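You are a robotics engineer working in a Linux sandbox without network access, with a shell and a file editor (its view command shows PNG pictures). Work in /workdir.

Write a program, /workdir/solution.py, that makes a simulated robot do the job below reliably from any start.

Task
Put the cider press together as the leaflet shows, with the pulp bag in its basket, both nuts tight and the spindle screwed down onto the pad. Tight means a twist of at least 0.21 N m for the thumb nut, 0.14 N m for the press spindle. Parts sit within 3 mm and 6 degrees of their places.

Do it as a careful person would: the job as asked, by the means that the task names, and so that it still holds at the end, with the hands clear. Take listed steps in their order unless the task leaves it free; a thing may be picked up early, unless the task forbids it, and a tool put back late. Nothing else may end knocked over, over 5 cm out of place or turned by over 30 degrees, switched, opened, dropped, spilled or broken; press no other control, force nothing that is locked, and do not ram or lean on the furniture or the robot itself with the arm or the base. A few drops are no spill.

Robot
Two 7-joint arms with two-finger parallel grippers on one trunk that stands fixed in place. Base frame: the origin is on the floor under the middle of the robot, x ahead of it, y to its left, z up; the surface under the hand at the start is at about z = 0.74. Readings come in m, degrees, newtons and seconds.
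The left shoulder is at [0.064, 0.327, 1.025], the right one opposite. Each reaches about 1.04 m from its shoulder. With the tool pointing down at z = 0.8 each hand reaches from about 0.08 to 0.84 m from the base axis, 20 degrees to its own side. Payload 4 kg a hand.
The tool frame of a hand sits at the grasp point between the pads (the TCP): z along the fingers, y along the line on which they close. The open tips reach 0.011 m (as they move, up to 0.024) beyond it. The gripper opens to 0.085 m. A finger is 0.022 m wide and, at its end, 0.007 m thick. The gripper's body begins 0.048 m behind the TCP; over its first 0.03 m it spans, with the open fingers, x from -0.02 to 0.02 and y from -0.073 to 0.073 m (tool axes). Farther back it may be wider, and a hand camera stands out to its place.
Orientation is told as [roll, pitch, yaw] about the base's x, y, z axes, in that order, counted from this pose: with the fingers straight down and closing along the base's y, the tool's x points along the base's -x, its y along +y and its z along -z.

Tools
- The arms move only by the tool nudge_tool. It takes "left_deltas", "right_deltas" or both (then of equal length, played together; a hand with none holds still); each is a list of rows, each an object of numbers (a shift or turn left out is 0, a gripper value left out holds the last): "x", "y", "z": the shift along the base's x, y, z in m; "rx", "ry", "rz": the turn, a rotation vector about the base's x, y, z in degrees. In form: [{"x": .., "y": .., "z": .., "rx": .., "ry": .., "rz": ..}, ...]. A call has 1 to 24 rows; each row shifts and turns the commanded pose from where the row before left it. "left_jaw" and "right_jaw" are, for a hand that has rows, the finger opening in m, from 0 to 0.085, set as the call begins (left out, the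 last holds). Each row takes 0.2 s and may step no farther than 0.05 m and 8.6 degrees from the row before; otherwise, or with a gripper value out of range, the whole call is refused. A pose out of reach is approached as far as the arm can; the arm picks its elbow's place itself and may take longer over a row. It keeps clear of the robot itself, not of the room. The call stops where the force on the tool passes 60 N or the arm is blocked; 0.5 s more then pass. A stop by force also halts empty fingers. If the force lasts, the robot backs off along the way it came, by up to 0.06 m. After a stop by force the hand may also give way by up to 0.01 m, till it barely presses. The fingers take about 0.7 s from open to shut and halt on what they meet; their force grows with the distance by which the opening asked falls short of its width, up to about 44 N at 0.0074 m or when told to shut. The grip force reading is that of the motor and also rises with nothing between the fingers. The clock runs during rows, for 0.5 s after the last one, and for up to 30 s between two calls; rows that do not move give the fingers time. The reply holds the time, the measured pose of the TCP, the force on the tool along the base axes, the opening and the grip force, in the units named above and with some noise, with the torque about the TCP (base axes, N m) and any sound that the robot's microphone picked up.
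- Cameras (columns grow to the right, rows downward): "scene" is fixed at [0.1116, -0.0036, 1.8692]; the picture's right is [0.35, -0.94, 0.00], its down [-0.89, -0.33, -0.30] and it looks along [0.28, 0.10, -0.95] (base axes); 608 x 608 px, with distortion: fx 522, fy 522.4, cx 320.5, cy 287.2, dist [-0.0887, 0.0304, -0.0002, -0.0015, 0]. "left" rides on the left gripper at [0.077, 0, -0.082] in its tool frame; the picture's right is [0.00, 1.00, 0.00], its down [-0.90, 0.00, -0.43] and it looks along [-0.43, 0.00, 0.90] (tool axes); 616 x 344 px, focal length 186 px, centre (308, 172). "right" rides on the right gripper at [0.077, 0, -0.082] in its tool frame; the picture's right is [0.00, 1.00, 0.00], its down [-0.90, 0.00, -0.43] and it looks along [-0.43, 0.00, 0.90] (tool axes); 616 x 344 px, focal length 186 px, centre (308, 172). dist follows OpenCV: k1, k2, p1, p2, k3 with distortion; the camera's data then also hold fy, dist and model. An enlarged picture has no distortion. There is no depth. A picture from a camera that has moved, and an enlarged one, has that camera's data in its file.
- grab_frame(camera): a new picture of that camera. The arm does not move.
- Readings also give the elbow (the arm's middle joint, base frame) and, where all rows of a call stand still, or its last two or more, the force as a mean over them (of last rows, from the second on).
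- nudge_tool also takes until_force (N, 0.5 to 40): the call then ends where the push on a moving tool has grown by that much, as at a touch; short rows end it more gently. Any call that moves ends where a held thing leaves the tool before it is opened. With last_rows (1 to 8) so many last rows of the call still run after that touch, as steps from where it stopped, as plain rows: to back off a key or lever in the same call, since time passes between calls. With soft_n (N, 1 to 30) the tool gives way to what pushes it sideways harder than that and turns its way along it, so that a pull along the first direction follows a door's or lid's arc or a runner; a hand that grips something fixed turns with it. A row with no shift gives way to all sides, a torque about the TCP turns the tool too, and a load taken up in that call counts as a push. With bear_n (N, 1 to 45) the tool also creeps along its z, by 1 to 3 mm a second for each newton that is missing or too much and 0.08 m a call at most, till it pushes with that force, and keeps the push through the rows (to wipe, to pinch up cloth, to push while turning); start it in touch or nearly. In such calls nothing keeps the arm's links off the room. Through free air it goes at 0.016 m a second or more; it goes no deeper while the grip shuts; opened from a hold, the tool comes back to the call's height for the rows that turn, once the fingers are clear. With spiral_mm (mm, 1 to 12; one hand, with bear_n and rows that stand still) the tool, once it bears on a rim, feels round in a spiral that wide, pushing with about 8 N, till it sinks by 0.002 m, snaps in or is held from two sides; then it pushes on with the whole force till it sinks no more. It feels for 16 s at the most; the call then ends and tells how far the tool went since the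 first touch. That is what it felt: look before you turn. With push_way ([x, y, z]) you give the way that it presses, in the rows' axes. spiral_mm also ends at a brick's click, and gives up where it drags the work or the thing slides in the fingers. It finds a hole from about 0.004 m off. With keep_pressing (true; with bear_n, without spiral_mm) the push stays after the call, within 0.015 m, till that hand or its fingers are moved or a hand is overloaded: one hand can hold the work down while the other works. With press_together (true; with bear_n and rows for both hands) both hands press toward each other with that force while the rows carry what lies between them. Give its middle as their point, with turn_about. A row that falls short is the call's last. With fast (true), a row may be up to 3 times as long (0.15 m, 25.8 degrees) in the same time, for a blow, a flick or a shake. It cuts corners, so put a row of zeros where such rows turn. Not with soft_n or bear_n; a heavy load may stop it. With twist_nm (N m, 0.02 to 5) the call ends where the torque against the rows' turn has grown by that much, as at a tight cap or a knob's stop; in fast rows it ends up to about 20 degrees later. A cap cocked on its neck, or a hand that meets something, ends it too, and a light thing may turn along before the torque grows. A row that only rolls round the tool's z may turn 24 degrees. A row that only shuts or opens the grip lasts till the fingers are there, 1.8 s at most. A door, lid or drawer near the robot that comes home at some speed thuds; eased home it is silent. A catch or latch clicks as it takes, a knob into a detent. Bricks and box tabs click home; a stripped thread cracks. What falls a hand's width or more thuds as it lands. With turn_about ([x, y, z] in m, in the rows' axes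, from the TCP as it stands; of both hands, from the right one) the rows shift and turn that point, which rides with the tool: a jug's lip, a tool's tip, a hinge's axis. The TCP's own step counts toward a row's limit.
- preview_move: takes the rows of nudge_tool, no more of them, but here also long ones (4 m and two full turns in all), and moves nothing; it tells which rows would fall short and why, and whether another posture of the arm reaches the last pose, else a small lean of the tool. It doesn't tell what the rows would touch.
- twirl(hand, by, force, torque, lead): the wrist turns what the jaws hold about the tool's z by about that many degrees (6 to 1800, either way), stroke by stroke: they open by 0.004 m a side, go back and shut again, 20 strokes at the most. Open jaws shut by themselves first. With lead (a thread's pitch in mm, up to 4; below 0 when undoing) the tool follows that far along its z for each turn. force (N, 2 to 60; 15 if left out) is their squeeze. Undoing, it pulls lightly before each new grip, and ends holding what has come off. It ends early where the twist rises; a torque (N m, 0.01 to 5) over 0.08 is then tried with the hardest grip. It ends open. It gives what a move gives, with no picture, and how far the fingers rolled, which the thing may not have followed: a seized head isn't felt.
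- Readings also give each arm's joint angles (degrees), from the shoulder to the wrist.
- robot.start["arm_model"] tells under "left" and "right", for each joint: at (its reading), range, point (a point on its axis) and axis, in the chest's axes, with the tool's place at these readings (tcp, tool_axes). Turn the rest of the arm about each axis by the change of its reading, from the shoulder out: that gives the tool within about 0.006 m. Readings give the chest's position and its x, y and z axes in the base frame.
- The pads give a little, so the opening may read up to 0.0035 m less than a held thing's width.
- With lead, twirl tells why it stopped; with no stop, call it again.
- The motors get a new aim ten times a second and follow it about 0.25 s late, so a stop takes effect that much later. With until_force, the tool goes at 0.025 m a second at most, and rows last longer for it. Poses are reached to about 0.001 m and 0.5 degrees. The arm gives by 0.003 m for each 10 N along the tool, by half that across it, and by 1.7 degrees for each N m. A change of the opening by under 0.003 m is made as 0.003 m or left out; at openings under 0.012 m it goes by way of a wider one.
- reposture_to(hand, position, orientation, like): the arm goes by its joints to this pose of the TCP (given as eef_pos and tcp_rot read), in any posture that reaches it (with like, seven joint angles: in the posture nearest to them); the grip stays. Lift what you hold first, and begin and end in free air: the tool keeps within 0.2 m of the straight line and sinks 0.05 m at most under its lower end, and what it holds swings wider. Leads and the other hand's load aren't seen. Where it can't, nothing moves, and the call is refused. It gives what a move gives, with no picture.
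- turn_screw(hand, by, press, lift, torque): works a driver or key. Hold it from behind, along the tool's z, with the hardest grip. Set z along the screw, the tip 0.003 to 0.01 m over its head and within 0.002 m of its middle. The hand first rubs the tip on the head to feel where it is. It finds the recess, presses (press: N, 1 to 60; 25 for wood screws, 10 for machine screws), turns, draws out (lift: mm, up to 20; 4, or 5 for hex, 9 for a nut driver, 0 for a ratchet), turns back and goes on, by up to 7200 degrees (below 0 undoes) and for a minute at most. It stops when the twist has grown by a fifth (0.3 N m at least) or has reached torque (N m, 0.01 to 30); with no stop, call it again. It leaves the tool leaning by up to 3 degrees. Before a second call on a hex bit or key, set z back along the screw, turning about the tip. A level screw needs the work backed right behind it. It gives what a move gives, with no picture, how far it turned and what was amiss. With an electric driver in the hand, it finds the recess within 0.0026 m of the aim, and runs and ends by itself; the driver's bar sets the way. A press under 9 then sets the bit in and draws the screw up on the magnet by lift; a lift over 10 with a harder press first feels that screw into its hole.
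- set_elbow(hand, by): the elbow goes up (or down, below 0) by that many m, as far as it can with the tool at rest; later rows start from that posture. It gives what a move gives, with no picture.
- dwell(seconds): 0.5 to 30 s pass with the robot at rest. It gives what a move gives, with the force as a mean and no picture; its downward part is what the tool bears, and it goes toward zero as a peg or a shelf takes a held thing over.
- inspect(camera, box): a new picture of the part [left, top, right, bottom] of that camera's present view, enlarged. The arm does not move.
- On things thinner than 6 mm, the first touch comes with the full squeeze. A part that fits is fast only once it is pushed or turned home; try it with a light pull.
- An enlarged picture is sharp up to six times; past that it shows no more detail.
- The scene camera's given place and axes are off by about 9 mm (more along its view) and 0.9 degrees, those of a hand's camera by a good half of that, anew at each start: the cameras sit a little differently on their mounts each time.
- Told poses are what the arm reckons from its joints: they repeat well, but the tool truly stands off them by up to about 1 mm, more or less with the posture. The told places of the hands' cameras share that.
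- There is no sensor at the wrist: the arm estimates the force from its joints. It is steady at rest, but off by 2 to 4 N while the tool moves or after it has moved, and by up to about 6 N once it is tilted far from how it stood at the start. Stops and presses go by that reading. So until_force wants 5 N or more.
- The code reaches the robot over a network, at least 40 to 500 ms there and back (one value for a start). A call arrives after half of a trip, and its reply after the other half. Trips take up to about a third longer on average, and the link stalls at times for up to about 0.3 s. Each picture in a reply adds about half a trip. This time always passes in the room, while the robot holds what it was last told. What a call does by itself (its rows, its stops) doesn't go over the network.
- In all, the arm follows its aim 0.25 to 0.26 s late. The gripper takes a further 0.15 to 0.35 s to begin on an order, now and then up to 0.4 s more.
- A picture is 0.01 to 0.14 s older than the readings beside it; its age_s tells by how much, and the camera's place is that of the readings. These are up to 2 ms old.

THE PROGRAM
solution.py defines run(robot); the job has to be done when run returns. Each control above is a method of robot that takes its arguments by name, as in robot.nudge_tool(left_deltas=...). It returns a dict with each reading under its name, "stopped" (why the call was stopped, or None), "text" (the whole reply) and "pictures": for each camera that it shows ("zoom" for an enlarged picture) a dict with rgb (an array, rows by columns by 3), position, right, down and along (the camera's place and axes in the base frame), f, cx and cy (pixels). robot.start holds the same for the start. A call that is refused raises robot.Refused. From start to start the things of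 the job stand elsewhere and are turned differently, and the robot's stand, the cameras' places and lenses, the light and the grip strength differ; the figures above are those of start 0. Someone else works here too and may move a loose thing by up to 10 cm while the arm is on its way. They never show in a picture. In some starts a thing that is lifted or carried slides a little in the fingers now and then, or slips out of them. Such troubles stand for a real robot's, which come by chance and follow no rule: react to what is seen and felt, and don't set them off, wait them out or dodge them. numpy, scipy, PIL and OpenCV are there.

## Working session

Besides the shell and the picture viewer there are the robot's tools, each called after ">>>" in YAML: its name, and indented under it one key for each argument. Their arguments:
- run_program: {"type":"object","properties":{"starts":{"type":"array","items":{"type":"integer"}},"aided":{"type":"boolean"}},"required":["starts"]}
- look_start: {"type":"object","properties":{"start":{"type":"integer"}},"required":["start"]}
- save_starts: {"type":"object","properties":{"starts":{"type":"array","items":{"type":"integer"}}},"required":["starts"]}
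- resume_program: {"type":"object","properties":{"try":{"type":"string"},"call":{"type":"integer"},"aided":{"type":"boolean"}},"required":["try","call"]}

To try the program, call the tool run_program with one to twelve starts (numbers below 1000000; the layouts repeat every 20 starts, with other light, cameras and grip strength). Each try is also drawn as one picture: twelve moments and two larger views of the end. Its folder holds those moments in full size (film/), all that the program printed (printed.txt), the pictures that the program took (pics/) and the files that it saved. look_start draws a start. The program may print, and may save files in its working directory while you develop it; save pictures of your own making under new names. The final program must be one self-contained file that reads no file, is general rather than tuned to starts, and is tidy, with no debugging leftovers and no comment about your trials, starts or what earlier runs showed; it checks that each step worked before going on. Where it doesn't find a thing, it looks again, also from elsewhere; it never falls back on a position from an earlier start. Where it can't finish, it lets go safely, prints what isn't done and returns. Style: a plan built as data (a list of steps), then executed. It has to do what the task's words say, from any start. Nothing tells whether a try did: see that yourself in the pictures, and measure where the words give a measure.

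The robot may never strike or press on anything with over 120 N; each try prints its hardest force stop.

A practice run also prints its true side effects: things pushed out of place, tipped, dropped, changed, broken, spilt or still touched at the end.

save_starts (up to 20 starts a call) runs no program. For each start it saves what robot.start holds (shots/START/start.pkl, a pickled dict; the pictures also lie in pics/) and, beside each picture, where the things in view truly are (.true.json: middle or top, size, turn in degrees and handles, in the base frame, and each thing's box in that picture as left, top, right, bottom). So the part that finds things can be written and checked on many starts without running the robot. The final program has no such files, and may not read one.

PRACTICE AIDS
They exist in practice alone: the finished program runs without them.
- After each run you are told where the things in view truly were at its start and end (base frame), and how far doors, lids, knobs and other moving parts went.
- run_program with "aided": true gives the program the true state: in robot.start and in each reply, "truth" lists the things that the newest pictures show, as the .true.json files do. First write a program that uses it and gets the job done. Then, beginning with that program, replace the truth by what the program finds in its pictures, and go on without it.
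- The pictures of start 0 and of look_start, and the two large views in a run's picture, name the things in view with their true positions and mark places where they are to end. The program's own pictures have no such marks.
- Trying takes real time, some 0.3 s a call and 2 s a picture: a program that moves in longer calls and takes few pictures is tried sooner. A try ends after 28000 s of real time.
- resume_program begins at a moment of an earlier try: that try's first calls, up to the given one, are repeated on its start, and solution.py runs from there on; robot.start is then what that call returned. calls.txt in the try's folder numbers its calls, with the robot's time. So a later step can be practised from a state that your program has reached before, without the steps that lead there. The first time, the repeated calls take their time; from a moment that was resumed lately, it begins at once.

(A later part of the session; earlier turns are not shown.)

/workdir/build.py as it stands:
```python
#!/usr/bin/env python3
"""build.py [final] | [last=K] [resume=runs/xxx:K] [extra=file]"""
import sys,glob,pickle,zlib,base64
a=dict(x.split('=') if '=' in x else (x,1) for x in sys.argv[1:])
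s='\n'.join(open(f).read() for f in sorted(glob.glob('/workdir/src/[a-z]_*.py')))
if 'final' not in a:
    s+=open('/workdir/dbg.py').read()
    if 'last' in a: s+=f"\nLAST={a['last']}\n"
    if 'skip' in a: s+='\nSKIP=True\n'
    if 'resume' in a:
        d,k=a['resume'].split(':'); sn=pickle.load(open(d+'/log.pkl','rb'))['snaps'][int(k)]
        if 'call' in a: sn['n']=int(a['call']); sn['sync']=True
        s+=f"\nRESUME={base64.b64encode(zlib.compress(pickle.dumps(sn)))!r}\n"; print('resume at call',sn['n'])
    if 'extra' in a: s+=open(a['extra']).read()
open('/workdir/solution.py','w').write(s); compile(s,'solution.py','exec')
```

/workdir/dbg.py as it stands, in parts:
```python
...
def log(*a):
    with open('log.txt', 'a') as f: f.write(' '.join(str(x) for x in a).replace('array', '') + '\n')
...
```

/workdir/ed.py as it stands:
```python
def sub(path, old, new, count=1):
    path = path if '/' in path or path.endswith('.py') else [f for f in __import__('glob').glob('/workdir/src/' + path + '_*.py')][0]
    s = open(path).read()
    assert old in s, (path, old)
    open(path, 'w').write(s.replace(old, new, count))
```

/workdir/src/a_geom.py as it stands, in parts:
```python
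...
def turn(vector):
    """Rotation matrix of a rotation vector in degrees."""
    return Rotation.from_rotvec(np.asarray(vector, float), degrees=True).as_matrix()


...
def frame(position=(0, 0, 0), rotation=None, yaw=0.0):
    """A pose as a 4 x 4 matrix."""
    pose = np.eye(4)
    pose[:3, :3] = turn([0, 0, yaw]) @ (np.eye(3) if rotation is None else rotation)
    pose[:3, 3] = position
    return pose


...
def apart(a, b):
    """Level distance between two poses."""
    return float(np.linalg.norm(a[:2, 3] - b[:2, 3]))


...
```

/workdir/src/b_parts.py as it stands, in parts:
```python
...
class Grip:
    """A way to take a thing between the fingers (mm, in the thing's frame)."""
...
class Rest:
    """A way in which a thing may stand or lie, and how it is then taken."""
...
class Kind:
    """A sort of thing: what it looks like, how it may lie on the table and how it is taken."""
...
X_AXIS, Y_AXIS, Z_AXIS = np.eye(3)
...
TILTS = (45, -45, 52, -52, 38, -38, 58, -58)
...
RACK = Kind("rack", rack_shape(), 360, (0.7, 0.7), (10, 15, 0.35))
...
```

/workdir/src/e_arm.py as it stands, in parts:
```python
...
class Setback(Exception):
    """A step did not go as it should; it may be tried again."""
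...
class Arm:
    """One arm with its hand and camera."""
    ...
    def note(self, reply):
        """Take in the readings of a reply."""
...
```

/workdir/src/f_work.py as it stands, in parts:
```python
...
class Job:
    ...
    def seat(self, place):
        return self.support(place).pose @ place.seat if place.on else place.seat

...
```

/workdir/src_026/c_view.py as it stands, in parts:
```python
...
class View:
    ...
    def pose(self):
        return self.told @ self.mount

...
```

```bash
cd /workdir && cat > tmp/e2.py <<'EOF'
from ed import sub
sub('b', """             [Rest(frame([0, 0.046, 0.0045], turn([90, 0, 0])),
                   [Grip((0, 0, 70), X_AXIS, 33, 48, 10, TILTS), Grip((0, 0, 46), X_AXIS, 33, 48, 10)])],
""", """             [stave_upset(0, X_AXIS, 33, 9), stave_upset(90, Y_AXIS, 9, 33)],
""")
sub('b', """

BASE = Kind(""", """

def stave_upset(roll, across, width, height):
    \"\"\"A stave that lies on one of its long sides.\"\"\"
    grips = [Grip((0, 0, 70), across, width, width + 15, 8, TILTS)]
    grips += [Grip((0, 0, z), across, width, width + gap, 8) for gap in (15, 8) for z in (46, 78, 14)]
    return Rest(frame([0, 0.046, height / 2000], turn([90, 0, 0]) @ turn([0, 0, roll])), grips)


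BASE = Kind(""")
sub('b', "key=lambda rest: abs(rest.pose[2, 2] - pose[2, 2]))", "key=lambda rest: abs(rest.pose[2, 2] - pose[2, 2]) - abs(rest.pose[2, :2] @ pose[2, :2]) / 2)")
sub('b', "# its other rests, each a quarter turn farther from upright", "# its other rests, first that on its side")
sub('f', """        thing = next((t for t in loose if t.arm), loose[0])
""", """        thing = min(loose, key=lambda t: (t.arm is None, apart(t.pose, self.seat(place))))
""")
EOF
./py tmp/e2.py; cat tmp/simall; cat tmp/v4.py; ./S 028_start46 14 200 | head -50
```

```text
#!/bin/bash
m=$((($1+$2)/2))
(OMP_NUM_THREADS=1 ./py tmp/sim.py $1 $m > tmp/s1.txt &  OMP_NUM_THREADS=1 ./py tmp/sim.py $m $2 > tmp/s2.txt; wait); cat tmp/s1.txt tmp/s2.txt | grep -c ' ok '; cat tmp/s1.txt tmp/s2.txt | grep -E 'FAIL|: the|: there|\[|Error|[0-9][0-9]s ' | cut -c1-260
from dev import *
import re
# v4.py run[:k] ... : first two pictures after the k-th last slip
ims=[]
for a in sys.argv[1:]:
    run,k=(a.split(':')+['1'])[:2]
    L=open(f'runs/{run}/log.txt').read().split('\n'); Q=logpics(run)
    i=[i for i,l in enumerate(L) if l.startswith('PRINT') and 'slipped' in l and 'Stopped' not in l][-int(k)]
    ns=[int(l.split()[0][1:]) for l in L[i:] if ' inspec' in l][:2]
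    print(a,ns,[l[:150] for l in L[i-6:i+40] if l.startswith(('INDUCED','SEEK'))][:2])
    ims+=[cv2.resize(overlay(as_view(Q[n]),[]),(500,280)) for n in ns[:1]]
tile(ims,'tmp/o.png',2,1,1)
STEP 14 lay the cross beam over the studs after call 675 cpu 81
CHOOSE cross beam right (0, 0, 16) yaw -88 lean 0 final 0.1s
 refine cross beam [-0.6 -0.3 0. 0. 0. 0.2] 0.92
 refine cross beam [-0.6 -0.3 0. 0. 0. 1.8] 0.92
 refine cross beam [ 9.9 -0.8 0. 0. 0. 1.7] 0.54
 refine cross beam [-13.6 0.1 0. 0. 0. 1.8] 0.67
LOCATE cross beam [-0.6 -0.3 0. 0. 0. 0.2] true-est [ 0.8 -1.3 0. ] yaw 0.2 tilt 0 c [0.565, -0.335, 0.748] 0.5s
INDUCED cross beam 6 of 13 [ 0.558 -0.202 0.893]
PRINT lay the cross beam over the studs: the cross beam slipped out of the fingers
 refine cross beam [ 1. -0.9 0. 0. 0. 2.2] 0.76
 refine cross beam [ 7.3 -1.5 0. 0. 0. 2.2] 0.62
 refine cross beam [-16.2 0.6 0. 0. 0. 2.3] 0.69
SEEK cross beam [ 0.586 -0.162 0.74 ] 62 0 true-est [-28.1 -41.8 153. ] yaw 27.8 tilt 0 c [0.558, -0.204, 0.901]
CHOOSE cross beam right (0, 0, 16) yaw -118 lean 8 final 0.0s
 refine cross beam [-0.3 -0.1 0. 0. 0. 0. ] 0.77
 refine cross beam [-0.3 -0.1 0. 0. 0. 2.2] 0.77
 refine cross beam [-12.6 0.2 0. 0. 0. 2.2] 0.64
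 refine cross beam [12.5 -0.5 0. 0. 0. 2.3] 0.62
LOCATE cross beam [-0.3 -0.1 0. 0. 0. 0. ] true-est [-28. -41.5 153. ] yaw 27.8 tilt 0 c [0.558, -0.204, 0.901] 0.8s
#703 r 9r[0,0,123.2,0,0,0] p=[585.6 -163.4 856.8] e=[0.1 -0. -33.6][0.2 -0.1 -0.4] F=[1 -2 3] Tz=0.02 w=17.7 q7=40 STOP=the held thing left the tool
PRINT lay the cross beam over the studs: the cross beam slipped out of the fingers
 refine cross beam [ 1. 1.3 0. 0. 0. -1.1] 0.72
 refine cross beam [14.1 1.6 0. 0. 0. -1.1] 0.63
 refine cross beam [-12.6 1.1 0. 0. 0. -1.1] 0.65
SEEK cross beam [ 0.561 -0.149 0.74 ] 59 0 true-est [ 25.7 -14.1 0. ] yaw 3.1 tilt 180 c [0.587, -0.163, 0.748]
PRINT lay the cross beam over the studs: there is no way to take the cross beam
PRINT lay the cross beam over the studs: there is no way to take the cross beam
PRINT lay the cross beam over the studs: there is no way to take the cross beam
PRINT lay the cross beam over the studs: there is no way to take the cross beam
PRINT lay the cross beam over the studs: there is no way to take the cross beam
Traceback (most recent call last):
 File "solution.py", line 1927, in _new_perform
 try: _perform(job, step)
 ~~~~~~~~^^^^^^^^^^^
 File "solution.py", line 1739, in perform
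 raise setback
 File "solution.py", line 1734, in perform
 return step.action(self, *step.details)
 ~~~~~~~~~~~^^^^^^^^^^^^^^^^^^^^^
 File "solution.py", line 1641, in fit_part
 arm = self.fetch(thing, place)
 File "solution.py", line 1604, in fetch
 grasp = self.take(thing, place)
 File "solution.py", line 1485, in take
 grasp = self.choose(thing, place)
 File "solution.py", line 1851, in new
 r = old(s, *a, **k); fn(s, r, pre, _time.process_time() - t0, *a, **k); return r
 File "solution.py", line 1439, in choose
 raise Setback(f"there is no way to take the {thing.kind.name}")
<run_path>.Setback: there is no way to take the cross beam
```

```bash
cd /workdir && cat > tmp/e3.py <<'EOF'
from ed import sub
sub('e', """def tool_pose(""", """class Awkward(Missing):
    complaint = "cannot be taken as it lies"


def tool_pose(""")
sub('f', """raise Setback(f"there is no way to take the {thing.kind.name}")""", """raise Awkward(thing)""")
EOF
./py tmp/e3.py
cat > tmp/drop.py <<'EOF'

# ---- practice only: let things fall in transit to exercise the recovery
import random
CHANCE = {'thumb nut': 0.7, 'stave': 0.0, 'pulp bag': 0.3, 'pressure pad': 0.4, 'spindle': 0.7, 'pressing plate': 0.4}
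_close = Job.close_on
def close_on(job, thing, grasp):
    first = not getattr(thing, 'fell', False) and grasp.place.on not in (None, RACK)
    _close(job, thing, grasp)
    rng = random.Random(str(thing.pose.round(3)))
    if first: thing.fell = True
    if first and rng.random() < CHANCE.get(thing.kind.name, 0.0): STATE['drop'] = rng.uniform(0.05, 0.8)
Job.close_on = close_on
_play = Arm.play
def play(arm, path, opening=None, **o):
    n = STATE.pop('drop', None)
    if n is None or not arm.held or o or len(path) < 8: return _play(arm, path, opening, **o)
    n = min(int(n * len(path)), len(path) - 5)
    _play(arm, path[:n]); thing, arm.held = arm.held, None
    log('INDUCED', thing.kind.name, n, 'of', len(path), thing.pose[:3, 3].round(3))
    _play(arm, path[n:n + 3], arm.grip.opening / 1000); _play(arm, [arm.aim], 0.0)
    arm.held = thing; arm.note(arm.reply)
Arm.play = play
EOF
rm -f tmp/lay.pkl; tmp/simall 0 20
```

```text
20
```

```bash
cd /workdir && ./build.py skip extra=tmp/drop.py
```

```text
(no output)
```

>>> run_program:
  starts: [41,42,43,44,45,46,47,48,49,50,53,54]
  aided: true

```text
start 41: the program ran to its end; ended at 1052 s after 598 calls; force stops 0; side effects: none; picture: runs/029_start41/film.png
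truly, at the start (base frame, m): press base middle [0.401, 0.096, 0.831], turned -90.0 degrees; pocket ring middle [0.238, 0.376, 0.752], turned 77.0 degrees; stave middle [0.42, 0.524, 0.792], turned -96.0 degrees; stave middle [0.413, 0.459, 0.792], turned -96.0 degrees; stave middle [0.406, 0.393, 0.792], turned -96.0 degrees; stave middle [0.398, 0.328, 0.792], turned -96.0 degrees; stave middle [0.465, 0.519, 0.792], turned -96.0 degrees; stave middle [0.458, 0.454, 0.792], turned -96.0 degrees; stave middle [0.45, 0.388, 0.792], turned -96.0 degrees; stave middle [0.443, 0.323, 0.792], turned -96.0 degrees; top hoop middle [0.326, -0.152, 0.75], turned -107.0 degrees; pulp bag middle [0.277, 0.621, 0.784], turned 48.0 degrees; pressing plate middle [0.299, -0.322, 0.755], turned -28.0 degrees; pressure pad middle [0.582, 0.214, 0.748], turned 46.0 degrees; cross beam middle [0.509, -0.253, 0.748], turned -97.0 degrees; thumb nut middle [0.542, 0.093, 0.747], turned 148.0 degrees
truly, at the end (base frame, m): press base middle [0.401, 0.096, 0.831], turned -90.0 degrees; pocket ring middle [0.412, 0.095, 0.788], turned 1.0 degrees; stave middle [0.434, 0.046, 0.826], turned -157.0 degrees; stave middle [0.362, 0.115, 0.826], turned 68.0 degrees; stave middle [0.391, 0.145, 0.826], turned 23.0 degrees; stave middle [0.461, 0.116, 0.826], turned 113.0 degrees; stave middle [0.392, 0.045, 0.826], turned 158.0 degrees; stave middle [0.363, 0.074, 0.826], turned -67.0 degrees; stave middle [0.432, 0.145, 0.826], turned -21.0 degrees; stave middle [0.462, 0.075, 0.826], turned 68.0 degrees; top hoop middle [0.412, 0.095, 0.864], turned -89.0 degrees; pulp bag middle [0.412, 0.095, 0.826], turned -42.0 degrees; pressing plate middle [0.413, 0.096, 0.863], turned 11.0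 degrees; pressure pad middle [0.412, 0.096, 0.88], turned 39.0 degrees; cross beam middle [0.413, 0.097, 0.904], turned -90.0 degrees; thumb nut middle [0.411, 0.214, 0.926], turned -8.0 degrees
lay the pressing plate on the bag: the pressing plate slipped out of the fingers
set the pressure pad on the plate: the pressure pad slipped out of the fingers
lay the cross beam over the studs: the cross beam slipped out of the fingers
start the second thumb nut on its thread: the thumb nut slipped out of the fingers
start the spindle on its thread: the spindle slipped out of the fingers
start the spindle on its thread: the spindle cannot be taken as it lies
start the spindle on its thread: the spindle cannot be taken as it lies
start the spindle on its thread: the spindle cannot be taken as it lies
start the spindle on its thread: the spindle is not where it should be
start the spindle on its thread: the spindle cannot be taken as it lies
Stopped: the spindle cannot be taken as it lies. Not done: start the spindle on its thread; tighten the spindle; take the hands away

start 42: the program ran to its end; ended at 1096 s after 680 calls; force stops 0; side effects: none; picture: runs/029_start42/film.png
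truly, at the start (base frame, m): press base middle [0.468, -0.018, 0.831], turned -10.0 degrees; pocket ring middle [0.371, 0.243, 0.752], turned -95.0 degrees; stave middle [0.579, 0.439, 0.792], turned -110.0 degrees; stave middle [0.556, 0.377, 0.792], turned -110.0 degrees; stave middle [0.534, 0.315, 0.792], turned -110.0 degrees; stave middle [0.512, 0.253, 0.792], turned -110.0 degrees; stave middle [0.621, 0.424, 0.792], turned -110.0 degrees; stave middle [0.599, 0.362, 0.792], turned -110.0 degrees; stave middle [0.577, 0.3, 0.792], turned -110.0 degrees; stave middle [0.554, 0.238, 0.792], turned -110.0 degrees; top hoop middle [0.412, -0.245, 0.75], turned -93.0 degrees; pulp bag middle [0.396, 0.433, 0.784], turned -26.0 degrees; pressing plate middle [0.363, -0.474, 0.755], turned -65.0 degrees; pressure pad middle [0.678, -0.006, 0.748], turned -82.0 degrees; cross beam middle [0.554, -0.414, 0.748], turned 101.0 degrees; thumb nut middle [0.773, -0.32, 0.747], turned 170.0 degrees
truly, at the end (base frame, m): press base middle [0.468, -0.018, 0.831], turned -10.0 degrees; pocket ring middle [0.471, -0.007, 0.788], turned -144.0 degrees; stave middle [0.516, -0.036, 0.826], turned 58.0 degrees; stave middle [0.418, -0.02, 0.826], turned 103.0 degrees; stave middle [0.459, 0.045, 0.826], turned 14.0 degrees; stave middle [0.5, 0.039, 0.826], turned -32.0 degrees; stave middle [0.483, -0.059, 0.826], turned -167.0 degrees; stave middle [0.442, -0.054, 0.826], turned -32.0 degrees; stave middle [0.425, 0.021, 0.826], turned -122.0 degrees; stave middle [0.523, 0.005, 0.826], turned -76.0 degrees; top hoop middle [0.471, -0.008, 0.864], turned -54.0 degrees; pulp bag middle [0.47, -0.006, 0.826], turned -82.0 degrees; pressing plate middle [0.47, -0.007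, 0.863], turned 0.0 degrees; pressure pad middle [0.471, -0.007, 0.88], turned 107.0 degrees; cross beam middle [0.47, -0.007, 0.904], turned -9.0 degrees; thumb nut middle [0.587, -0.026, 0.926], turned 102.0 degrees
put the pulp bag in the basket: the pulp bag slipped out of the fingers
set the pressure pad on the plate: the pressure pad slipped out of the fingers
start the first thumb nut on its thread: the thumb nut slipped out of the fingers
The press is put together.

start 43: the program ran to its end; ended at 627 s after 424 calls; force stops 0; side effects: none; picture: runs/029_start43/film.png
truly, at the start (base frame, m): press base middle [0.389, 0.109, 0.831], turned -171.0 degrees; pocket ring middle [0.295, 0.325, 0.752], turned -100.0 degrees; stave middle [0.474, 0.563, 0.792], turned -98.0 degrees; stave middle [0.465, 0.498, 0.792], turned -98.0 degrees; stave middle [0.456, 0.432, 0.792], turned -98.0 degrees; stave middle [0.447, 0.367, 0.792], turned -98.0 degrees; stave middle [0.519, 0.557, 0.792], turned -98.0 degrees; stave middle [0.509, 0.492, 0.792], turned -98.0 degrees; stave middle [0.5, 0.426, 0.792], turned -98.0 degrees; stave middle [0.491, 0.361, 0.792], turned -98.0 degrees; top hoop middle [0.338, -0.134, 0.75], turned -169.0 degrees; pulp bag middle [0.334, 0.503, 0.784], turned 76.0 degrees; pressing plate middle [0.405, -0.36, 0.755], turned 90.0 degrees; pressure pad middle [0.491, -0.1, 0.748], turned -90.0 degrees; cross beam middle [0.571, -0.188, 0.748], turned 82.0 degrees; thumb nut middle [0.624, 0.016, 0.747], turned 57.0 degrees
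truly, at the end (base frame, m): press base middle [0.389, 0.109, 0.831], turned -171.0 degrees; pocket ring middle [0.391, 0.097, 0.788], turned -173.0 degrees; stave middle [0.377, 0.045, 0.826], turned -16.0 degrees; stave middle [0.339, 0.111, 0.826], turned 75.0 degrees; stave middle [0.405, 0.147, 0.826], turned -15.0 degrees; stave middle [0.438, 0.123, 0.826], turned -60.0 degrees; stave middle [0.418, 0.05, 0.826], turned -150.0 degrees; stave middle [0.344, 0.07, 0.826], turned 120.0 degrees; stave middle [0.366, 0.142, 0.826], turned 30.0 degrees; stave middle [0.443, 0.082, 0.826], turned -105.0 degrees; top hoop middle [0.392, 0.091, 0.865], turned -128.0 degrees; pulp bag middle [0.285, 0.271, 0.781], turned -89.0 degrees; pressing plate middle [0.405, -0.36, 0.755], turned 90.0 degrees; pressure pad middle [0.491, -0.1, 0.748], turned -90.0 degrees; cross beam middle [0.571, -0.188, 0.748], turned 82.0 degrees; thumb nut middle [0.624, 0.016, 0.747], turned 57.0 degrees
set the top hoop on the staves: the top hoop is not where it should be
put the pulp bag in the basket: the pulp bag slipped out of the fingers
put the pulp bag in the basket: the pulp bag is not where it should be
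put the pulp bag in the basket: the pulp bag is not where it should be
put the pulp bag in the basket: the pulp bag is not where it should be
put the pulp bag in the basket: the pulp bag is not where it should be
put the pulp bag in the basket: the pulp bag is not where it should be
Stopped: the pulp bag is not where it should be. Not done: put the pulp bag in the basket; lay the pressing plate on the bag; set the pressure pad on the plate; lay the cross beam over the studs; start the first thumb nut on its thread; tighten the first thumb nut; start the second thumb nut on its thread; tighten the second thumb nut; start the spindle on its thread; tighten the spindle; take the hands away

start 44: the program ran to its end; ended at 963 s after 641 calls; force stops 0; side effects: none; picture: runs/029_start44/film.png
truly, at the start (base frame, m): press base middle [0.397, -0.035, 0.831], turned 179.0 degrees; pocket ring middle [0.341, 0.22, 0.752], turned -82.0 degrees; stave middle [0.475, 0.375, 0.792], turned -91.0 degrees; stave middle [0.475, 0.309, 0.792], turned -91.0 degrees; stave middle [0.474, 0.243, 0.792], turned -91.0 degrees; stave middle [0.473, 0.177, 0.792], turned -91.0 degrees; stave middle [0.52, 0.374, 0.792], turned -91.0 degrees; stave middle [0.52, 0.308, 0.792], turned -91.0 degrees; stave middle [0.519, 0.242, 0.792], turned -91.0 degrees; stave middle [0.518, 0.176, 0.792], turned -91.0 degrees; top hoop middle [0.388, -0.29, 0.75], turned 79.0 degrees; pulp bag middle [0.333, 0.401, 0.784], turned -51.0 degrees; pressing plate middle [0.338, -0.518, 0.755], turned -56.0 degrees; pressure pad middle [0.639, -0.162, 0.748], turned 69.0 degrees; cross beam middle [0.529, -0.312, 0.748], turned -81.0 degrees; thumb nut middle [0.619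, -0.307, 0.747], turned -24.0 degrees
truly, at the end (base frame, m): press base middle [0.397, -0.035, 0.831], turned 179.0 degrees; pocket ring middle [0.397, -0.047, 0.788], turned -90.0 degrees; stave middle [0.417, -0.097, 0.826], turned -158.0 degrees; stave middle [0.347, -0.067, 0.826], turned -69.0 degrees; stave middle [0.376, 0.003, 0.826], turned -158.0 degrees; stave middle [0.447, -0.027, 0.826], turned -68.0 degrees; stave middle [0.447, -0.068, 0.826], turned -113.0 degrees; stave middle [0.376, -0.096, 0.826], turned -24.0 degrees; stave middle [0.347, -0.026, 0.826], turned -113.0 degrees; stave middle [0.418, 0.003, 0.826], turned -23.0 degrees; top hoop middle [0.396, -0.047, 0.864], turned 135.0 degrees; pulp bag middle [0.397, -0.045, 0.826], turned -117.0 degrees; pressing plate middle [0.397, -0.046, 0.863], turned 10.0 degrees; pressure pad middle [0.397, -0.047, 0.88], turned 83.0 degrees; cross beam middle [0.396, -0.047, 0.904], turned 179.0 degrees; thumb nut middle [0.515, -0.049, 0.926], turned -141.0 degrees
lay the pressing plate on the bag: the pressing plate slipped out of the fingers
start the first thumb nut on its thread: the thumb nut slipped out of the fingers
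start the second thumb nut on its thread: the thumb nut slipped out of the fingers
The press is put together.

start 45: the program ran to its end; ended at 851 s after 511 calls; force stops 0; side effects: none; picture: runs/029_start45/film.png
truly, at the start (base frame, m): press base middle [0.427, 0.003, 0.831], turned 177.0 degrees; pocket ring middle [0.299, 0.27, 0.752], turned 80.0 degrees; stave middle [0.433, 0.439, 0.792], turned -94.0 degrees; stave middle [0.429, 0.373, 0.792], turned -94.0 degrees; stave middle [0.424, 0.307, 0.792], turned -94.0 degrees; stave middle [0.42, 0.242, 0.792], turned -94.0 degrees; stave middle [0.478, 0.436, 0.792], turned -94.0 degrees; stave middle [0.474, 0.37, 0.792], turned -94.0 degrees; stave middle [0.469, 0.304, 0.792], turned -94.0 degrees; stave middle [0.465, 0.239, 0.792], turned -94.0 degrees; top hoop middle [0.327, -0.25, 0.75], turned -85.0 degrees; pulp bag middle [0.317, 0.452, 0.784], turned -118.0 degrees; pressing plate middle [0.388, -0.429, 0.755], turned -29.0 degrees; pressure pad middle [0.506, -0.228, 0.748], turned -180.0 degrees; cross beam middle [0.591, -0.306, 0.748], turned -176.0 degrees; thumb nut middle [0.632, -0.391, 0.747], turned -143.0 degrees
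truly, at the end (base frame, m): press base middle [0.427, 0.003, 0.831], turned 177.0 degrees; pocket ring middle [0.427, -0.009, 0.788], turned 42.0 degrees; stave middle [0.475, -0.033, 0.826], turned -116.0 degrees; stave middle [0.376, -0.027, 0.826], turned -71.0 degrees; stave middle [0.41, 0.042, 0.826], turned 20.0 degrees; stave middle [0.451, 0.039, 0.826], turned -26.0 degrees; stave middle [0.445, -0.06, 0.826], turned 19.0 degrees; stave middle [0.403, -0.058, 0.826], turned -26.0 degrees; stave middle [0.379, 0.014, 0.826], turned -116.0 degrees; stave middle [0.478, 0.008, 0.826], turned -71.0 degrees; top hoop middle [0.427, -0.009, 0.864], turned -48.0 degrees; pulp bag middle [0.426, -0.008, 0.826], turned -151.0 degrees; pressing plate middle [0.427, -0.009, 0.863], turned 28.0 degrees; pressure pad middle [0.427, -0.009, 0.88], turned -117.0 degrees; cross beam middle [0.427, -0.009, 0.904], turned 177.0 degrees; thumb nut middle [0.599, -0.272, 0.747], turned -172.0 degrees
set the top hoop on the staves: the top hoop slipped out of the fingers
put the pulp bag in the basket: the pulp bag slipped out of the fingers
set the pressure pad on the plate: the pressure pad slipped out of the fingers
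start the first thumb nut on its thread: the thumb nut slipped out of the fingers
start the first thumb nut on its thread: it found no way there; nothing moved
start the first thumb nut on its thread: it found no way there; nothing moved
start the first thumb nut on its thread: it found no way there; nothing moved
start the first thumb nut on its thread: it found no way there; nothing moved
start the first thumb nut on its thread: it found no way there; nothing moved
Stopped: it found no way there; nothing moved. Not done: start the first thumb nut on its thread; tighten the first thumb nut; start the second thumb nut on its thread; tighten the second thumb nut; start the spindle on its thread; tighten the spindle; take the hands away

start 46: the program ran to its end; ended at 695 s after 409 calls; force stops 0; side effects: none; picture: runs/029_start46/film.png
truly, at the start (base frame, m): press base middle [0.489, -0.04, 0.831], turned -94.0 degrees; pocket ring middle [0.369, 0.233, 0.752], turned 116.0 degrees; stave middle [0.505, 0.36, 0.792], turned -86.0 degrees; stave middle [0.51, 0.294, 0.792], turned -86.0 degrees; stave middle [0.514, 0.228, 0.792], turned -86.0 degrees; stave middle [0.518, 0.162, 0.792], turned -86.0 degrees; stave middle [0.55, 0.363, 0.792], turned -86.0 degrees; stave middle [0.554, 0.297, 0.792], turned -86.0 degrees; stave middle [0.559, 0.231, 0.792], turned -86.0 degrees; stave middle [0.563, 0.165, 0.792], turned -86.0 degrees; top hoop middle [0.442, -0.285, 0.75], turned -91.0 degrees; pulp bag middle [0.304, 0.393, 0.784], turned 90.0 degrees; pressing plate middle [0.384, -0.503, 0.755], turned 169.0 degrees; pressure pad middle [0.29, -0.063, 0.748], turned -162.0 degrees; cross beam middle [0.565, -0.335, 0.748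], turned -88.0 degrees; thumb nut middle [0.7, -0.368, 0.747], turned -29.0 degrees
truly, at the end (base frame, m): press base middle [0.489, -0.04, 0.831], turned -94.0 degrees; pocket ring middle [0.501, -0.041, 0.788], turned 87.0 degrees; stave middle [0.519, -0.092, 0.826], turned 19.0 degrees; stave middle [0.45, -0.059, 0.826], turned -70.0 degrees; stave middle [0.484, 0.008, 0.826], turned 19.0 degrees; stave middle [0.523, 0.006, 0.826], turned 154.0 degrees; stave middle [0.55, -0.064, 0.826], turned -115.0 degrees; stave middle [0.478, -0.089, 0.826], turned -25.0 degrees; stave middle [0.453, -0.018, 0.826], turned -116.0 degrees; stave middle [0.552, -0.023, 0.826], turned -70.0 degrees; top hoop middle [0.501, -0.046, 0.865], turned -48.0 degrees; pulp bag middle [0.408, 0.183, 0.781], turned 10.0 degrees; pressing plate middle [0.384, -0.503, 0.755], turned 169.0 degrees; pressure pad middle [0.29, -0.063, 0.748], turned -162.0 degrees; cross beam middle [0.565, -0.335, 0.748], turned -88.0 degrees; thumb nut middle [0.7, -0.368, 0.747], turned -29.0 degrees
put the pulp bag in the basket: the pulp bag slipped out of the fingers
put the pulp bag in the basket: the pulp bag is not where it should be
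put the pulp bag in the basket: the pulp bag is not where it should be
put the pulp bag in the basket: the pulp bag is not where it should be
put the pulp bag in the basket: the pulp bag is not where it should be
put the pulp bag in the basket: the pulp bag is not where it should be
Stopped: the pulp bag is not where it should be. Not done: put the pulp bag in the basket; lay the pressing plate on the bag; set the pressure pad on the plate; lay the cross beam over the studs; start the first thumb nut on its thread; tighten the first thumb nut; start the second thumb nut on its thread; tighten the second thumb nut; start the spindle on its thread; tighten the spindle; take the hands away

start 47: the program ran to its end; ended at 1275 s after 664 calls; force stops 0; side effects: none; picture: runs/029_start47/film.png
truly, at the start (base frame, m): press base middle [0.471, -0.012, 0.831], turned 19.0 degrees; pocket ring middle [0.373, 0.247, 0.752], turned -122.0 degrees; stave middle [0.529, 0.424, 0.792], turned -92.0 degrees; stave middle [0.527, 0.358, 0.792], turned -92.0 degrees; stave middle [0.525, 0.292, 0.792], turned -92.0 degrees; stave middle [0.523, 0.226, 0.792], turned -92.0 degrees; stave middle [0.574, 0.422, 0.792], turned -92.0 degrees; stave middle [0.572, 0.356, 0.792], turned -92.0 degrees; stave middle [0.57, 0.29, 0.792], turned -92.0 degrees; stave middle [0.568, 0.225, 0.792], turned -92.0 degrees; top hoop middle [0.359, -0.309, 0.75], turned 1.0 degrees; pulp bag middle [0.407, 0.46, 0.784], turned -45.0 degrees; pressing plate middle [0.321, -0.473, 0.755], turned 18.0 degrees; pressure pad middle [0.473, -0.345, 0.748], turned 175.0 degrees; cross beam middle [0.627, -0.332, 0.748], turned 44.0 degrees; thumb nut middle [0.44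, -0.504, 0.747], turned -145.0 degrees
truly, at the end (base frame, m): press base middle [0.471, -0.012, 0.831], turned 19.0 degrees; pocket ring middle [0.467, -0.002, 0.788], turned -116.0 degrees; stave middle [0.503, -0.043, 0.826], turned -138.0 degrees; stave middle [0.427, -0.038, 0.826], turned -49.0 degrees; stave middle [0.431, 0.039, 0.826], turned -139.0 degrees; stave middle [0.508, 0.033, 0.826], turned -49.0 degrees; stave middle [0.521, -0.006, 0.826], turned -94.0 degrees; stave middle [0.464, -0.056, 0.826], turned -3.0 degrees; stave middle [0.413, 0.001, 0.826], turned -94.0 degrees; stave middle [0.471, 0.051, 0.826], turned -4.0 degrees; top hoop middle [0.466, -0.002, 0.864], turned 19.0 degrees; pulp bag middle [0.468, -0.001, 0.826], turned -116.0 degrees; pressing plate middle [0.467, -0.002, 0.863], turned 71.0 degrees; pressure pad middle [0.466, -0.002, 0.88], turned -136.0 degrees; cross beam middle [0.467, -0.001, 0.904], turned 19.0 degrees; thumb nut middle [0.356, -0.04, 0.926], turned 133.0 degrees
lay the pressing plate on the bag: the pressing plate slipped out of the fingers
start the first thumb nut on its thread: the thumb nut slipped out of the fingers
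start the second thumb nut on its thread: the thumb nut slipped out of the fingers
start the spindle on its thread: the spindle slipped out of the fingers
The press is put together.

start 48: the program ran to its end; ended at 1297 s after 708 calls; force stops 0; side effects: none; picture: runs/029_start48/film.png
truly, at the start (base frame, m): press base middle [0.479, 0.065, 0.831], turned 15.0 degrees; pocket ring middle [0.428, 0.301, 0.752], turned 13.0 degrees; stave middle [0.619, 0.455, 0.792], turned -86.0 degrees; stave middle [0.624, 0.39, 0.792], turned -86.0 degrees; stave middle [0.628, 0.324, 0.792], turned -86.0 degrees; stave middle [0.633, 0.258, 0.792], turned -86.0 degrees; stave middle [0.664, 0.458, 0.792], turned -86.0 degrees; stave middle [0.668, 0.393, 0.792], turned -86.0 degrees; stave middle [0.673, 0.327, 0.792], turned -86.0 degrees; stave middle [0.677, 0.261, 0.792], turned -86.0 degrees; top hoop middle [0.463, -0.181, 0.75], turned -168.0 degrees; pulp bag middle [0.421, 0.469, 0.784], turned 135.0 degrees; pressing plate middle [0.442, -0.378, 0.755], turned -173.0 degrees; pressure pad middle [0.556, -0.404, 0.748], turned -140.0 degrees; cross beam middle [0.643, -0.22, 0.748], turned -85.0 degrees; thumb nut middle [0.68, 0.081, 0.747], turned -119.0 degrees
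truly, at the end (base frame, m): press base middle [0.479, 0.065, 0.831], turned 15.0 degrees; pocket ring middle [0.476, 0.075, 0.788], turned -31.0 degrees; stave middle [0.467, 0.022, 0.826], turned -8.0 degrees; stave middle [0.422, 0.084, 0.826], turned -99.0 degrees; stave middle [0.484, 0.128, 0.826], turned -9.0 degrees; stave middle [0.53, 0.068, 0.826], turned -99.0 degrees; stave middle [0.508, 0.032, 0.826], turned -144.0 degrees; stave middle [0.432, 0.043, 0.826], turned -54.0 degrees; stave middle [0.444, 0.119, 0.826], turned 36.0 degrees; stave middle [0.519, 0.107, 0.826], turned -53.0 degrees; top hoop middle [0.475, 0.076, 0.864], turned -121.0 degrees; pulp bag middle [0.477, 0.075, 0.826], turned 75.0 degrees; pressing plate middle [0.476, 0.076, 0.863], turned -120.0 degrees; pressure pad middle [0.476, 0.075, 0.88], turned -80.0 degrees; cross beam middle [0.476, 0.075, 0.904], turned -165.0 degrees; thumb nut middle [0.59, 0.106, 0.926], turned -7.0 degrees
lay the pressing plate on the bag: the pressing plate slipped out of the fingers
start the first thumb nut on its thread: the thumb nut slipped out of the fingers
start the first thumb nut on its thread: the thumb nut slipped out of the fingers
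start the second thumb nut on its thread: the thumb nut slipped out of the fingers
start the second thumb nut on its thread: the thumb nut slipped out of the fingers
start the spindle on its thread: the spindle slipped out of the fingers
The press is put together.

start 49: the program did not end by itself; ended at 628 s after 437 calls; force stops 0; side effects: none; picture: runs/029_start49/film.png
truly, at the start (base frame, m): press base middle [0.356, 0.057, 0.831], turned -95.0 degrees; pocket ring middle [0.338, 0.3, 0.752], turned -73.0 degrees; stave middle [0.488, 0.454, 0.792], turned -92.0 degrees; stave middle [0.486, 0.388, 0.792], turned -92.0 degrees; stave middle [0.485, 0.322, 0.792], turned -92.0 degrees; stave middle [0.483, 0.256, 0.792], turned -92.0 degrees; stave middle [0.533, 0.453, 0.792], turned -92.0 degrees; stave middle [0.531, 0.387, 0.792], turned -92.0 degrees; stave middle [0.53, 0.321, 0.792], turned -92.0 degrees; stave middle [0.528, 0.255, 0.792], turned -92.0 degrees; top hoop middle [0.345, -0.196, 0.75], turned -95.0 degrees; pulp bag middle [0.386, 0.484, 0.784], turned 156.0 degrees; pressing plate middle [0.419, -0.454, 0.755], turned -73.0 degrees; pressure pad middle [0.327, -0.326, 0.748], turned -164.0 degrees; cross beam middle [0.593, -0.37, 0.748], turned -63.0 degrees; thumb nut middle [0.492, -0.123, 0.747], turned 78.0 degrees
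truly, at the end (base frame, m): press base middle [0.356, 0.057, 0.831], turned -95.0 degrees; pocket ring middle [0.367, 0.056, 0.788], turned -141.0 degrees; stave middle [0.341, 0.009, 0.826], turned -28.0 degrees; stave middle [0.319, 0.082, 0.826], turned -118.0 degrees; stave middle [0.393, 0.103, 0.826], turned -28.0 degrees; stave middle [0.414, 0.03, 0.826], turned -118.0 degrees; stave middle [0.383, 0.004, 0.826], turned 17.0 degrees; stave middle [0.316, 0.04, 0.826], turned -73.0 degrees; stave middle [0.351, 0.108, 0.826], turned 17.0 degrees; stave middle [0.419, 0.072, 0.826], turned -73.0 degrees; top hoop middle [0.368, 0.058, 0.865], turned -140.0 degrees; pulp bag middle [0.367, 0.056, 0.826], turned 85.0 degrees; pressing plate middle [0.6, -0.062, 0.755], turned -174.0 degrees; pressure pad middle [0.327, -0.326, 0.748], turned -164.0 degrees; cross beam middle [0.593, -0.37, 0.748], turned -63.0 degrees; thumb nut middle [0.492, -0.123, 0.747], turned 78.0 degrees
put the pulp bag in the basket: the pulp bag slipped out of the fingers
lay the pressing plate on the bag: the pressing plate slipped out of the fingers
lay the pressing plate on the bag: the pressing plate is not where it should be
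lay the pressing plate on the bag: the pressing plate is not where it should be
lay the pressing plate on the bag: the pressing plate is not where it should be
lay the pressing plate on the bag: the pressing plate is not where it should be

start 50: the program ran to its end; ended at 1114 s after 727 calls; force stops 0; side effects: none; picture: runs/029_start50/film.png
truly, at the start (base frame, m): press base middle [0.433, 0.052, 0.831], turned 161.0 degrees; pocket ring middle [0.367, 0.336, 0.752], turned -97.0 degrees; stave middle [0.488, 0.444, 0.792], turned -89.0 degrees; stave middle [0.489, 0.378, 0.792], turned -89.0 degrees; stave middle [0.49, 0.312, 0.792], turned -89.0 degrees; stave middle [0.491, 0.246, 0.792], turned -89.0 degrees; stave middle [0.533, 0.445, 0.792], turned -89.0 degrees; stave middle [0.534, 0.379, 0.792], turned -89.0 degrees; stave middle [0.535, 0.313, 0.792], turned -89.0 degrees; stave middle [0.536, 0.247, 0.792], turned -89.0 degrees; top hoop middle [0.361, -0.181, 0.75], turned -92.0 degrees; pulp bag middle [0.702, 0.371, 0.784], turned -87.0 degrees; pressing plate middle [0.385, -0.415, 0.755], turned -177.0 degrees; pressure pad middle [0.484, -0.189, 0.748], turned -43.0 degrees; cross beam middle [0.616, -0.248, 0.748], turned -91.0 degrees; thumb nut middle [0.492, -0.272, 0.747], turned 118.0 degrees
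truly, at the end (base frame, m): press base middle [0.433, 0.052, 0.831], turned 161.0 degrees; pocket ring middle [0.429, 0.04, 0.788], turned -154.0 degrees; stave middle [0.432, -0.014, 0.826], turned 3.0 degrees; stave middle [0.375, 0.037, 0.826], turned -86.0 degrees; stave middle [0.426, 0.094, 0.826], turned 3.0 degrees; stave middle [0.483, 0.043, 0.826], turned -86.0 degrees; stave middle [0.47, 0.004, 0.826], turned -132.0 degrees; stave middle [0.393, 0.0, 0.826], turned -41.0 degrees; stave middle [0.389, 0.076, 0.826], turned -132.0 degrees; stave middle [0.464, 0.08, 0.826], turned -42.0 degrees; top hoop middle [0.429, 0.04, 0.865], turned -64.0 degrees; pulp bag middle [0.43, 0.042, 0.826], turned -136.0 degrees; pressing plate middle [0.429, 0.041, 0.863], turned -122.0 degrees; pressure pad middle [0.429, 0.04, 0.88], turned -17.0 degrees; cross beam middle [0.429, 0.041, 0.904], turned 161.0 degrees; thumb nut middle [0.541, 0.002, 0.926], turned 109.0 degrees
start the first thumb nut on its thread: the thumb nut slipped out of the fingers
start the second thumb nut on its thread: the thumb nut slipped out of the fingers
start the spindle on its thread: the spindle slipped out of the fingers
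The press is put together.

start 53: the program ran to its end; ended at 924 s after 592 calls; force stops 0; side effects: none; picture: runs/029_start53/film.png
truly, at the start (base frame, m): press base middle [0.393, 0.101, 0.831], turned 10.0 degrees; pocket ring middle [0.33, 0.395, 0.752], turned 168.0 degrees; stave middle [0.473, 0.54, 0.792], turned -87.0 degrees; stave middle [0.476, 0.474, 0.792], turned -87.0 degrees; stave middle [0.48, 0.408, 0.792], turned -87.0 degrees; stave middle [0.484, 0.343, 0.792], turned -87.0 degrees; stave middle [0.518, 0.543, 0.792], turned -87.0 degrees; stave middle [0.521, 0.477, 0.792], turned -87.0 degrees; stave middle [0.525, 0.411, 0.792], turned -87.0 degrees; stave middle [0.529, 0.345, 0.792], turned -87.0 degrees; top hoop middle [0.38, -0.137, 0.75], turned 108.0 degrees; pulp bag middle [0.276, 0.551, 0.784], turned -160.0 degrees; pressing plate middle [0.331, -0.38, 0.755], turned 45.0 degrees; pressure pad middle [0.619, 0.013, 0.748], turned 26.0 degrees; cross beam middle [0.553, -0.19, 0.748], turned -95.0 degrees; thumb nut middle [0.623, -0.155, 0.747], turned 37.0 degrees
truly, at the end (base frame, m): press base middle [0.393, 0.101, 0.831], turned 10.0 degrees; pocket ring middle [0.391, 0.112, 0.788], turned 100.0 degrees; stave middle [0.379, 0.059, 0.826], turned -12.0 degrees; stave middle [0.338, 0.123, 0.826], turned -102.0 degrees; stave middle [0.403, 0.164, 0.826], turned -12.0 degrees; stave middle [0.443, 0.101, 0.826], turned -102.0 degrees; stave middle [0.42, 0.066, 0.826], turned -147.0 degrees; stave middle [0.345, 0.082, 0.826], turned -57.0 degrees; stave middle [0.362, 0.157, 0.826], turned 32.0 degrees; stave middle [0.437, 0.141, 0.826], turned -57.0 degrees; top hoop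 middle [0.391, 0.112, 0.864], turned 100.0 degrees; pulp bag middle [0.391, 0.113, 0.826], turned 120.0 degrees; pressing plate middle [0.391, 0.112, 0.863], turned 116.0 degrees; pressure pad middle [0.391, 0.112, 0.88], turned 21.0 degrees; cross beam middle [0.391, 0.113, 0.904], turned -169.0 degrees; thumb nut middle [0.507, 0.134, 0.926], turned -2.0 degrees
start the first thumb nut on its thread: the thumb nut slipped out of the fingers
start the second thumb nut on its thread: the thumb nut slipped out of the fingers
The press is put together.

start 54: the program ran to its end; ended at 610 s after 392 calls; force stops 0; side effects: none; picture: runs/029_start54/film.png
truly, at the start (base frame, m): press base middle [0.409, -0.054, 0.831], turned -91.0 degrees; pocket ring middle [0.302, 0.235, 0.752], turned -84.0 degrees; stave middle [0.473, 0.376, 0.792], turned -88.0 degrees; stave middle [0.476, 0.31, 0.792], turned -88.0 degrees; stave middle [0.478, 0.244, 0.792], turned -88.0 degrees; stave middle [0.481, 0.178, 0.792], turned -88.0 degrees; stave middle [0.518, 0.378, 0.792], turned -88.0 degrees; stave middle [0.521, 0.312, 0.792], turned -88.0 degrees; stave middle [0.523, 0.246, 0.792], turned -88.0 degrees; stave middle [0.526, 0.18, 0.792], turned -88.0 degrees; top hoop middle [0.265, -0.285, 0.75], turned 6.0 degrees; pulp bag middle [0.274, 0.402, 0.784], turned 30.0 degrees; pressing plate middle [0.369, -0.462, 0.755], turned -68.0 degrees; pressure pad middle [0.414, -0.273, 0.748], turned 16.0 degrees; cross beam middle [0.557, -0.342, 0.748], turned -84.0 degrees; thumb nut middle [0.263, -0.119, 0.747], turned 78.0 degrees
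truly, at the end (base frame, m): press base middle [0.409, -0.054, 0.831], turned -91.0 degrees; pocket ring middle [0.421, -0.055, 0.788], turned -136.0 degrees; stave middle [0.4, -0.104, 0.826], turned -24.0 degrees; stave middle [0.371, -0.034, 0.826], turned -113.0 degrees; stave middle [0.443, -0.006, 0.826], turned -23.0 degrees; stave middle [0.471, -0.077, 0.826], turned -114.0 degrees; stave middle [0.441, -0.105, 0.826], turned -159.0 degrees; stave middle [0.371, -0.075, 0.826], turned -68.0 degrees; stave middle [0.401, -0.005, 0.826], turned -159.0 degrees; stave middle [0.471, -0.036, 0.826], turned -68.0 degrees; top hoop middle [0.422, -0.054, 0.864], turned -1.0 degrees; pulp bag middle [0.421, -0.053, 0.826], turned -46.0 degrees; pressing plate middle [0.415, -0.233, 0.779], turned -39.0 degrees; pressure pad middle [0.412, -0.274, 0.748], turned 14.0 degrees; cross beam middle [0.557, -0.342, 0.748], turned -84.0 degrees; thumb nut middle [0.263, -0.119, 0.747], turned 78.0 degrees
lay the pressing plate on the bag: the pressing plate slipped out of the fingers
lay the pressing plate on the bag: the fingers met something on their way to the pressing plate
lay the pressing plate on the bag: the fingers met something on their way to the pressing plate
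lay the pressing plate on the bag: the pressing plate is not where it should be
lay the pressing plate on the bag: the pressing plate is not where it should be
lay the pressing plate on the bag: the pressing plate is not where it should be
Stopped: the pressing plate is not where it should be. Not done: lay the pressing plate on the bag; set the pressure pad on the plate; lay the cross beam over the studs; start the first thumb nut on its thread; tighten the first thumb nut; start the second thumb nut on its thread; tighten the second thumb nut; start the spindle on its thread; tighten the spindle; take the hands away
```

```bash
cd /workdir; ls -la runs/029_start49; cat runs/029_start49/printed.txt | tail -5; tail -4 runs/029_start49/calls.txt | cut -c1-200; tail -30 runs/029_start49/log.txt | cut -c1-200; grep -h 'cpu' runs/029_start49/log.txt | tail -1
```

```text
total 1368
drwxr-xr-x  4 agent agent    4096 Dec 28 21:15 .
drwxr-xr-x 88 agent agent    4096 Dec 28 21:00 ..
-rw-r--r--  1 agent agent    9484 Jan  1  1970 calls.txt
drwxr-xr-x  2 agent agent    4096 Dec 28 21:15 film
-rw-r--r--  1 agent agent 1180511 Jan  1  1970 film.png
-rw-r--r--  1 agent agent   67703 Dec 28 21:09 log.txt
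drwxr-xr-x  2 agent agent   12288 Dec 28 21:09 pics
-rw-r--r--  1 agent agent     473 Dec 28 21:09 printed.txt
-rw-r--r--  1 agent agent  101296 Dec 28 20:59 solution.py
lay the pressing plate on the bag: the pressing plate slipped out of the fingers
lay the pressing plate on the bag: the pressing plate is not where it should be
lay the pressing plate on the bag: the pressing plate is not where it should be
lay the pressing plate on the bag: the pressing plate is not where it should be
lay the pressing plate on the bag: the pressing plate is not where it should be
434 621.8 s inspect
435 625.6 s nudge_tool
436 628.4 s nudge_tool
437 628.4 s inspect
#412 nudge_ l deltas=14r[8.8,7.3,-0.0,0.0,0.0,110.0] jaw=0.085 t=590.3 p=[392.8 7.1 1059.9] e=[-0.4 0. 0.8][-0.3 -0.2 0.1] F=[0 1 1] Tz=0.13 w=85.3 q=[38 22 -10 78 4 81 -52]
#413 inspec l box=[89, 0, 541, 252]
   refine pressing plate [-2.   0.2  0.   0.   0.   0. ] 0.37
#414 nudge_ l deltas=15r[26.9,442.9,20.9,-0.0,0.0,-94.8] t=594.4 p=[419.8 450. 1080.8] e=[-0.2 0. 0.8][-0.5 0. -0.1] F=[0 1 0] Tz=0.07 w=85.3 q=[-18 10 2 90 -1 81 110]
#415 repost l t=596.2 p=[420.6 450.1 1080.6] e=[0.6 0.1 0.6][-0. -0.1 -0.1] F=[-1 1 -1] Tz=0.1 w=85.3 q=[-38 11 -23 89 4 81 104]
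#416 nudge_ r deltas=5r[-76.5,-101.8,-24.9,2.6,-0.8,-30.0] jaw=0.085 t=597.9 p=[343. -552.8 1055.1] e=[-0.7 0.1 -0. ][-0.2 0.2 -0.1] F=[-1 -2 0] Tz=0.01 w=85.3 q=[-43 8 -3 96 -2 76 101]
#417 inspec r box=[90, 0, 526, 244]
#418 nudge_ r deltas=8r[7.1,232.3,-10.3,7.8,-4.5,-0.0] jaw=0.085 t=600.4 p=[350.8 -321.2 1044.9] e=[0. -0.6 0.1][-0.3 0.2 -0.1] F=[-2 -2 -2] Tz=-0.06 w=85.3 q=[-28 -5 -16 112 -13 69 76]
#419 inspec r box=[90, 0, 526, 244]
#420 nudge_ r deltas=8r[0.0,230.0,0.0,0.0,-0.0,-0.0] jaw=0.085 t=603.5 p=[351.6 -92.2 1044.7] e=[0.8 -1.6 -0.1][-0.2 0.1 -0.2] F=[-2 0 -3] Tz=-0.12 w=85.3 q=[-4 5 -42 105 -2 61 23]
#421 inspec r box=[90, 0, 526, 244]
#422 nudge_ r deltas=13r[69.2,-359.4,35.2,-11.5,3.1,30.0] t=607.5 p=[419.9 -449.3 1080.5] e=[-0.1 0.7 0.5][-0.4 0.2 0.2] F=[-2 -1 0] Tz=-0.06 w=85.3 q=[-38 11 -25 89 5 81 103]
#423 nudge_ l deltas=5r[-76.9,102.8,-25.5,-2.9,-0.7,30.1] jaw=0.085 t=609.2 p=[342.8 553. 1054.7] e=[-0.9 0.1 -0.4][-0.2 0.1 0.1] F=[0 0 0] Tz=0.13 w=85.3 q=[-51 9 -12 96 -1 76 100]
#424 inspec l box=[90, 0, 526, 244]
#425 nudge_ l deltas=8r[7.1,-232.3,-10.3,-7.8,-4.5,-0.0] jaw=0.085 t=611.6 p=[350.1 320.1 1044.1] e=[-0.7 -0.5 -0.7][0.1 0.3 0.3] F=[0 1 1] Tz=0.03 w=85.3 q=[-36 -5 -24 112 -14 69 77]
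#426 inspec l box=[90, 0, 526, 244]
#427 nudge_ l deltas=8r[0.0,-230.0,0.0,0.0,0.0,0.0] jaw=0.085 t=614.0 p=[350.4 90.5 1044.2] e=[-0.4 -0.1 -0.6][-0.1 0.3 0.1] F=[0 1 1] Tz=0.04 w=85.3 q=[-15 6 -55 104 1 61 20]
#428 inspec l box=[90, 0, 526, 244]
   refine pressing plate [ 0.3 -0.9  0.   0.   0.   0. ] 0.4
PRINT lay the pressing plate on the bag: the pressing plate is not where it should be
#429 nudge_ l deltas=1r[0.0,0.0,0.0,0.0,0.0,0.0] t=615.6 p=[350.5 91. 1044.1] e=[0.1 0.5 -0.1][-0.1 -0.1 0.1] F=[0 0 1] Tz=0.04 w=85.3 q=[-15 6 -55 104 1 61 21]
#430 nudge_ r deltas=1r[0.0,0.0,0.0,0.0,0.0,0.0] t=616.4 p=[420. -449.4 1080.5] e=[0.1 -0.1 0. ][0. 0. 0.] F=[-1 1 0] Tz=0.06 w=85.3 q=[-38 11 -24 89 5 81 103]
#431 nudge_ l deltas=6r[34.0,-90.8,14.9,11.5,1.2,-45.3] jaw=0.085 t=618.2 p=[384.7 0.3 1058.9] e=[0.3 0.6 -0.2][0.2 0.1 -0.1] F=[-1 2 -1] Tz=0.17 w=85.3 q=[13 31 -56 76 25 86 38]
#432 inspec l box=[46, 0, 514, 261]
#433 nudge_ l deltas=14r[8.8,7.3,-0.0,-0.0,0.0,110.0] jaw=0.085 t=621.7 p=[392.7 7.7 1059.6] e=[-0.5 0.6 0.5][0.2 0. -0.1] F=[0 0 1] Tz=0.21 w=85.3 q=[26 24 -29 76 12 82 -59]
#434 inspec l box=[92, 0, 543, 252]
   refine pressing plate [-1.3  0.4  0.   0.   0.   0. ] 0.35
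#435 nudge_ l deltas=15r[26.9,442.9,20.9,-0.0,-0.0,-94.8] t=625.6 p=[420.2 450.9 1079.9] e=[0.2 0.9 -0.1][-0.3 -0.3 -0.1] F=[1 0 0] Tz=0.18 w=85.3 q=[-42 11 -29 89 5 81 103]
#436 nudge_ r deltas=7r[156.5,-103.6,-25.4,3.3,0.7,29.8] jaw=0.085 t=628.4 p=[576. -554.1 1055.1] e=[-0.4 -1.2 -0. ][0. -0.1 -0.2] F=[-1 0 -1] Tz=-0.12 w=85.3 q=[-35 40 -26 50 14 95 135]
#437 inspec r box=[90, 0, 526, 244]
STEP 12 lay the pressing plate on the bag after call 329 cpu 47
```

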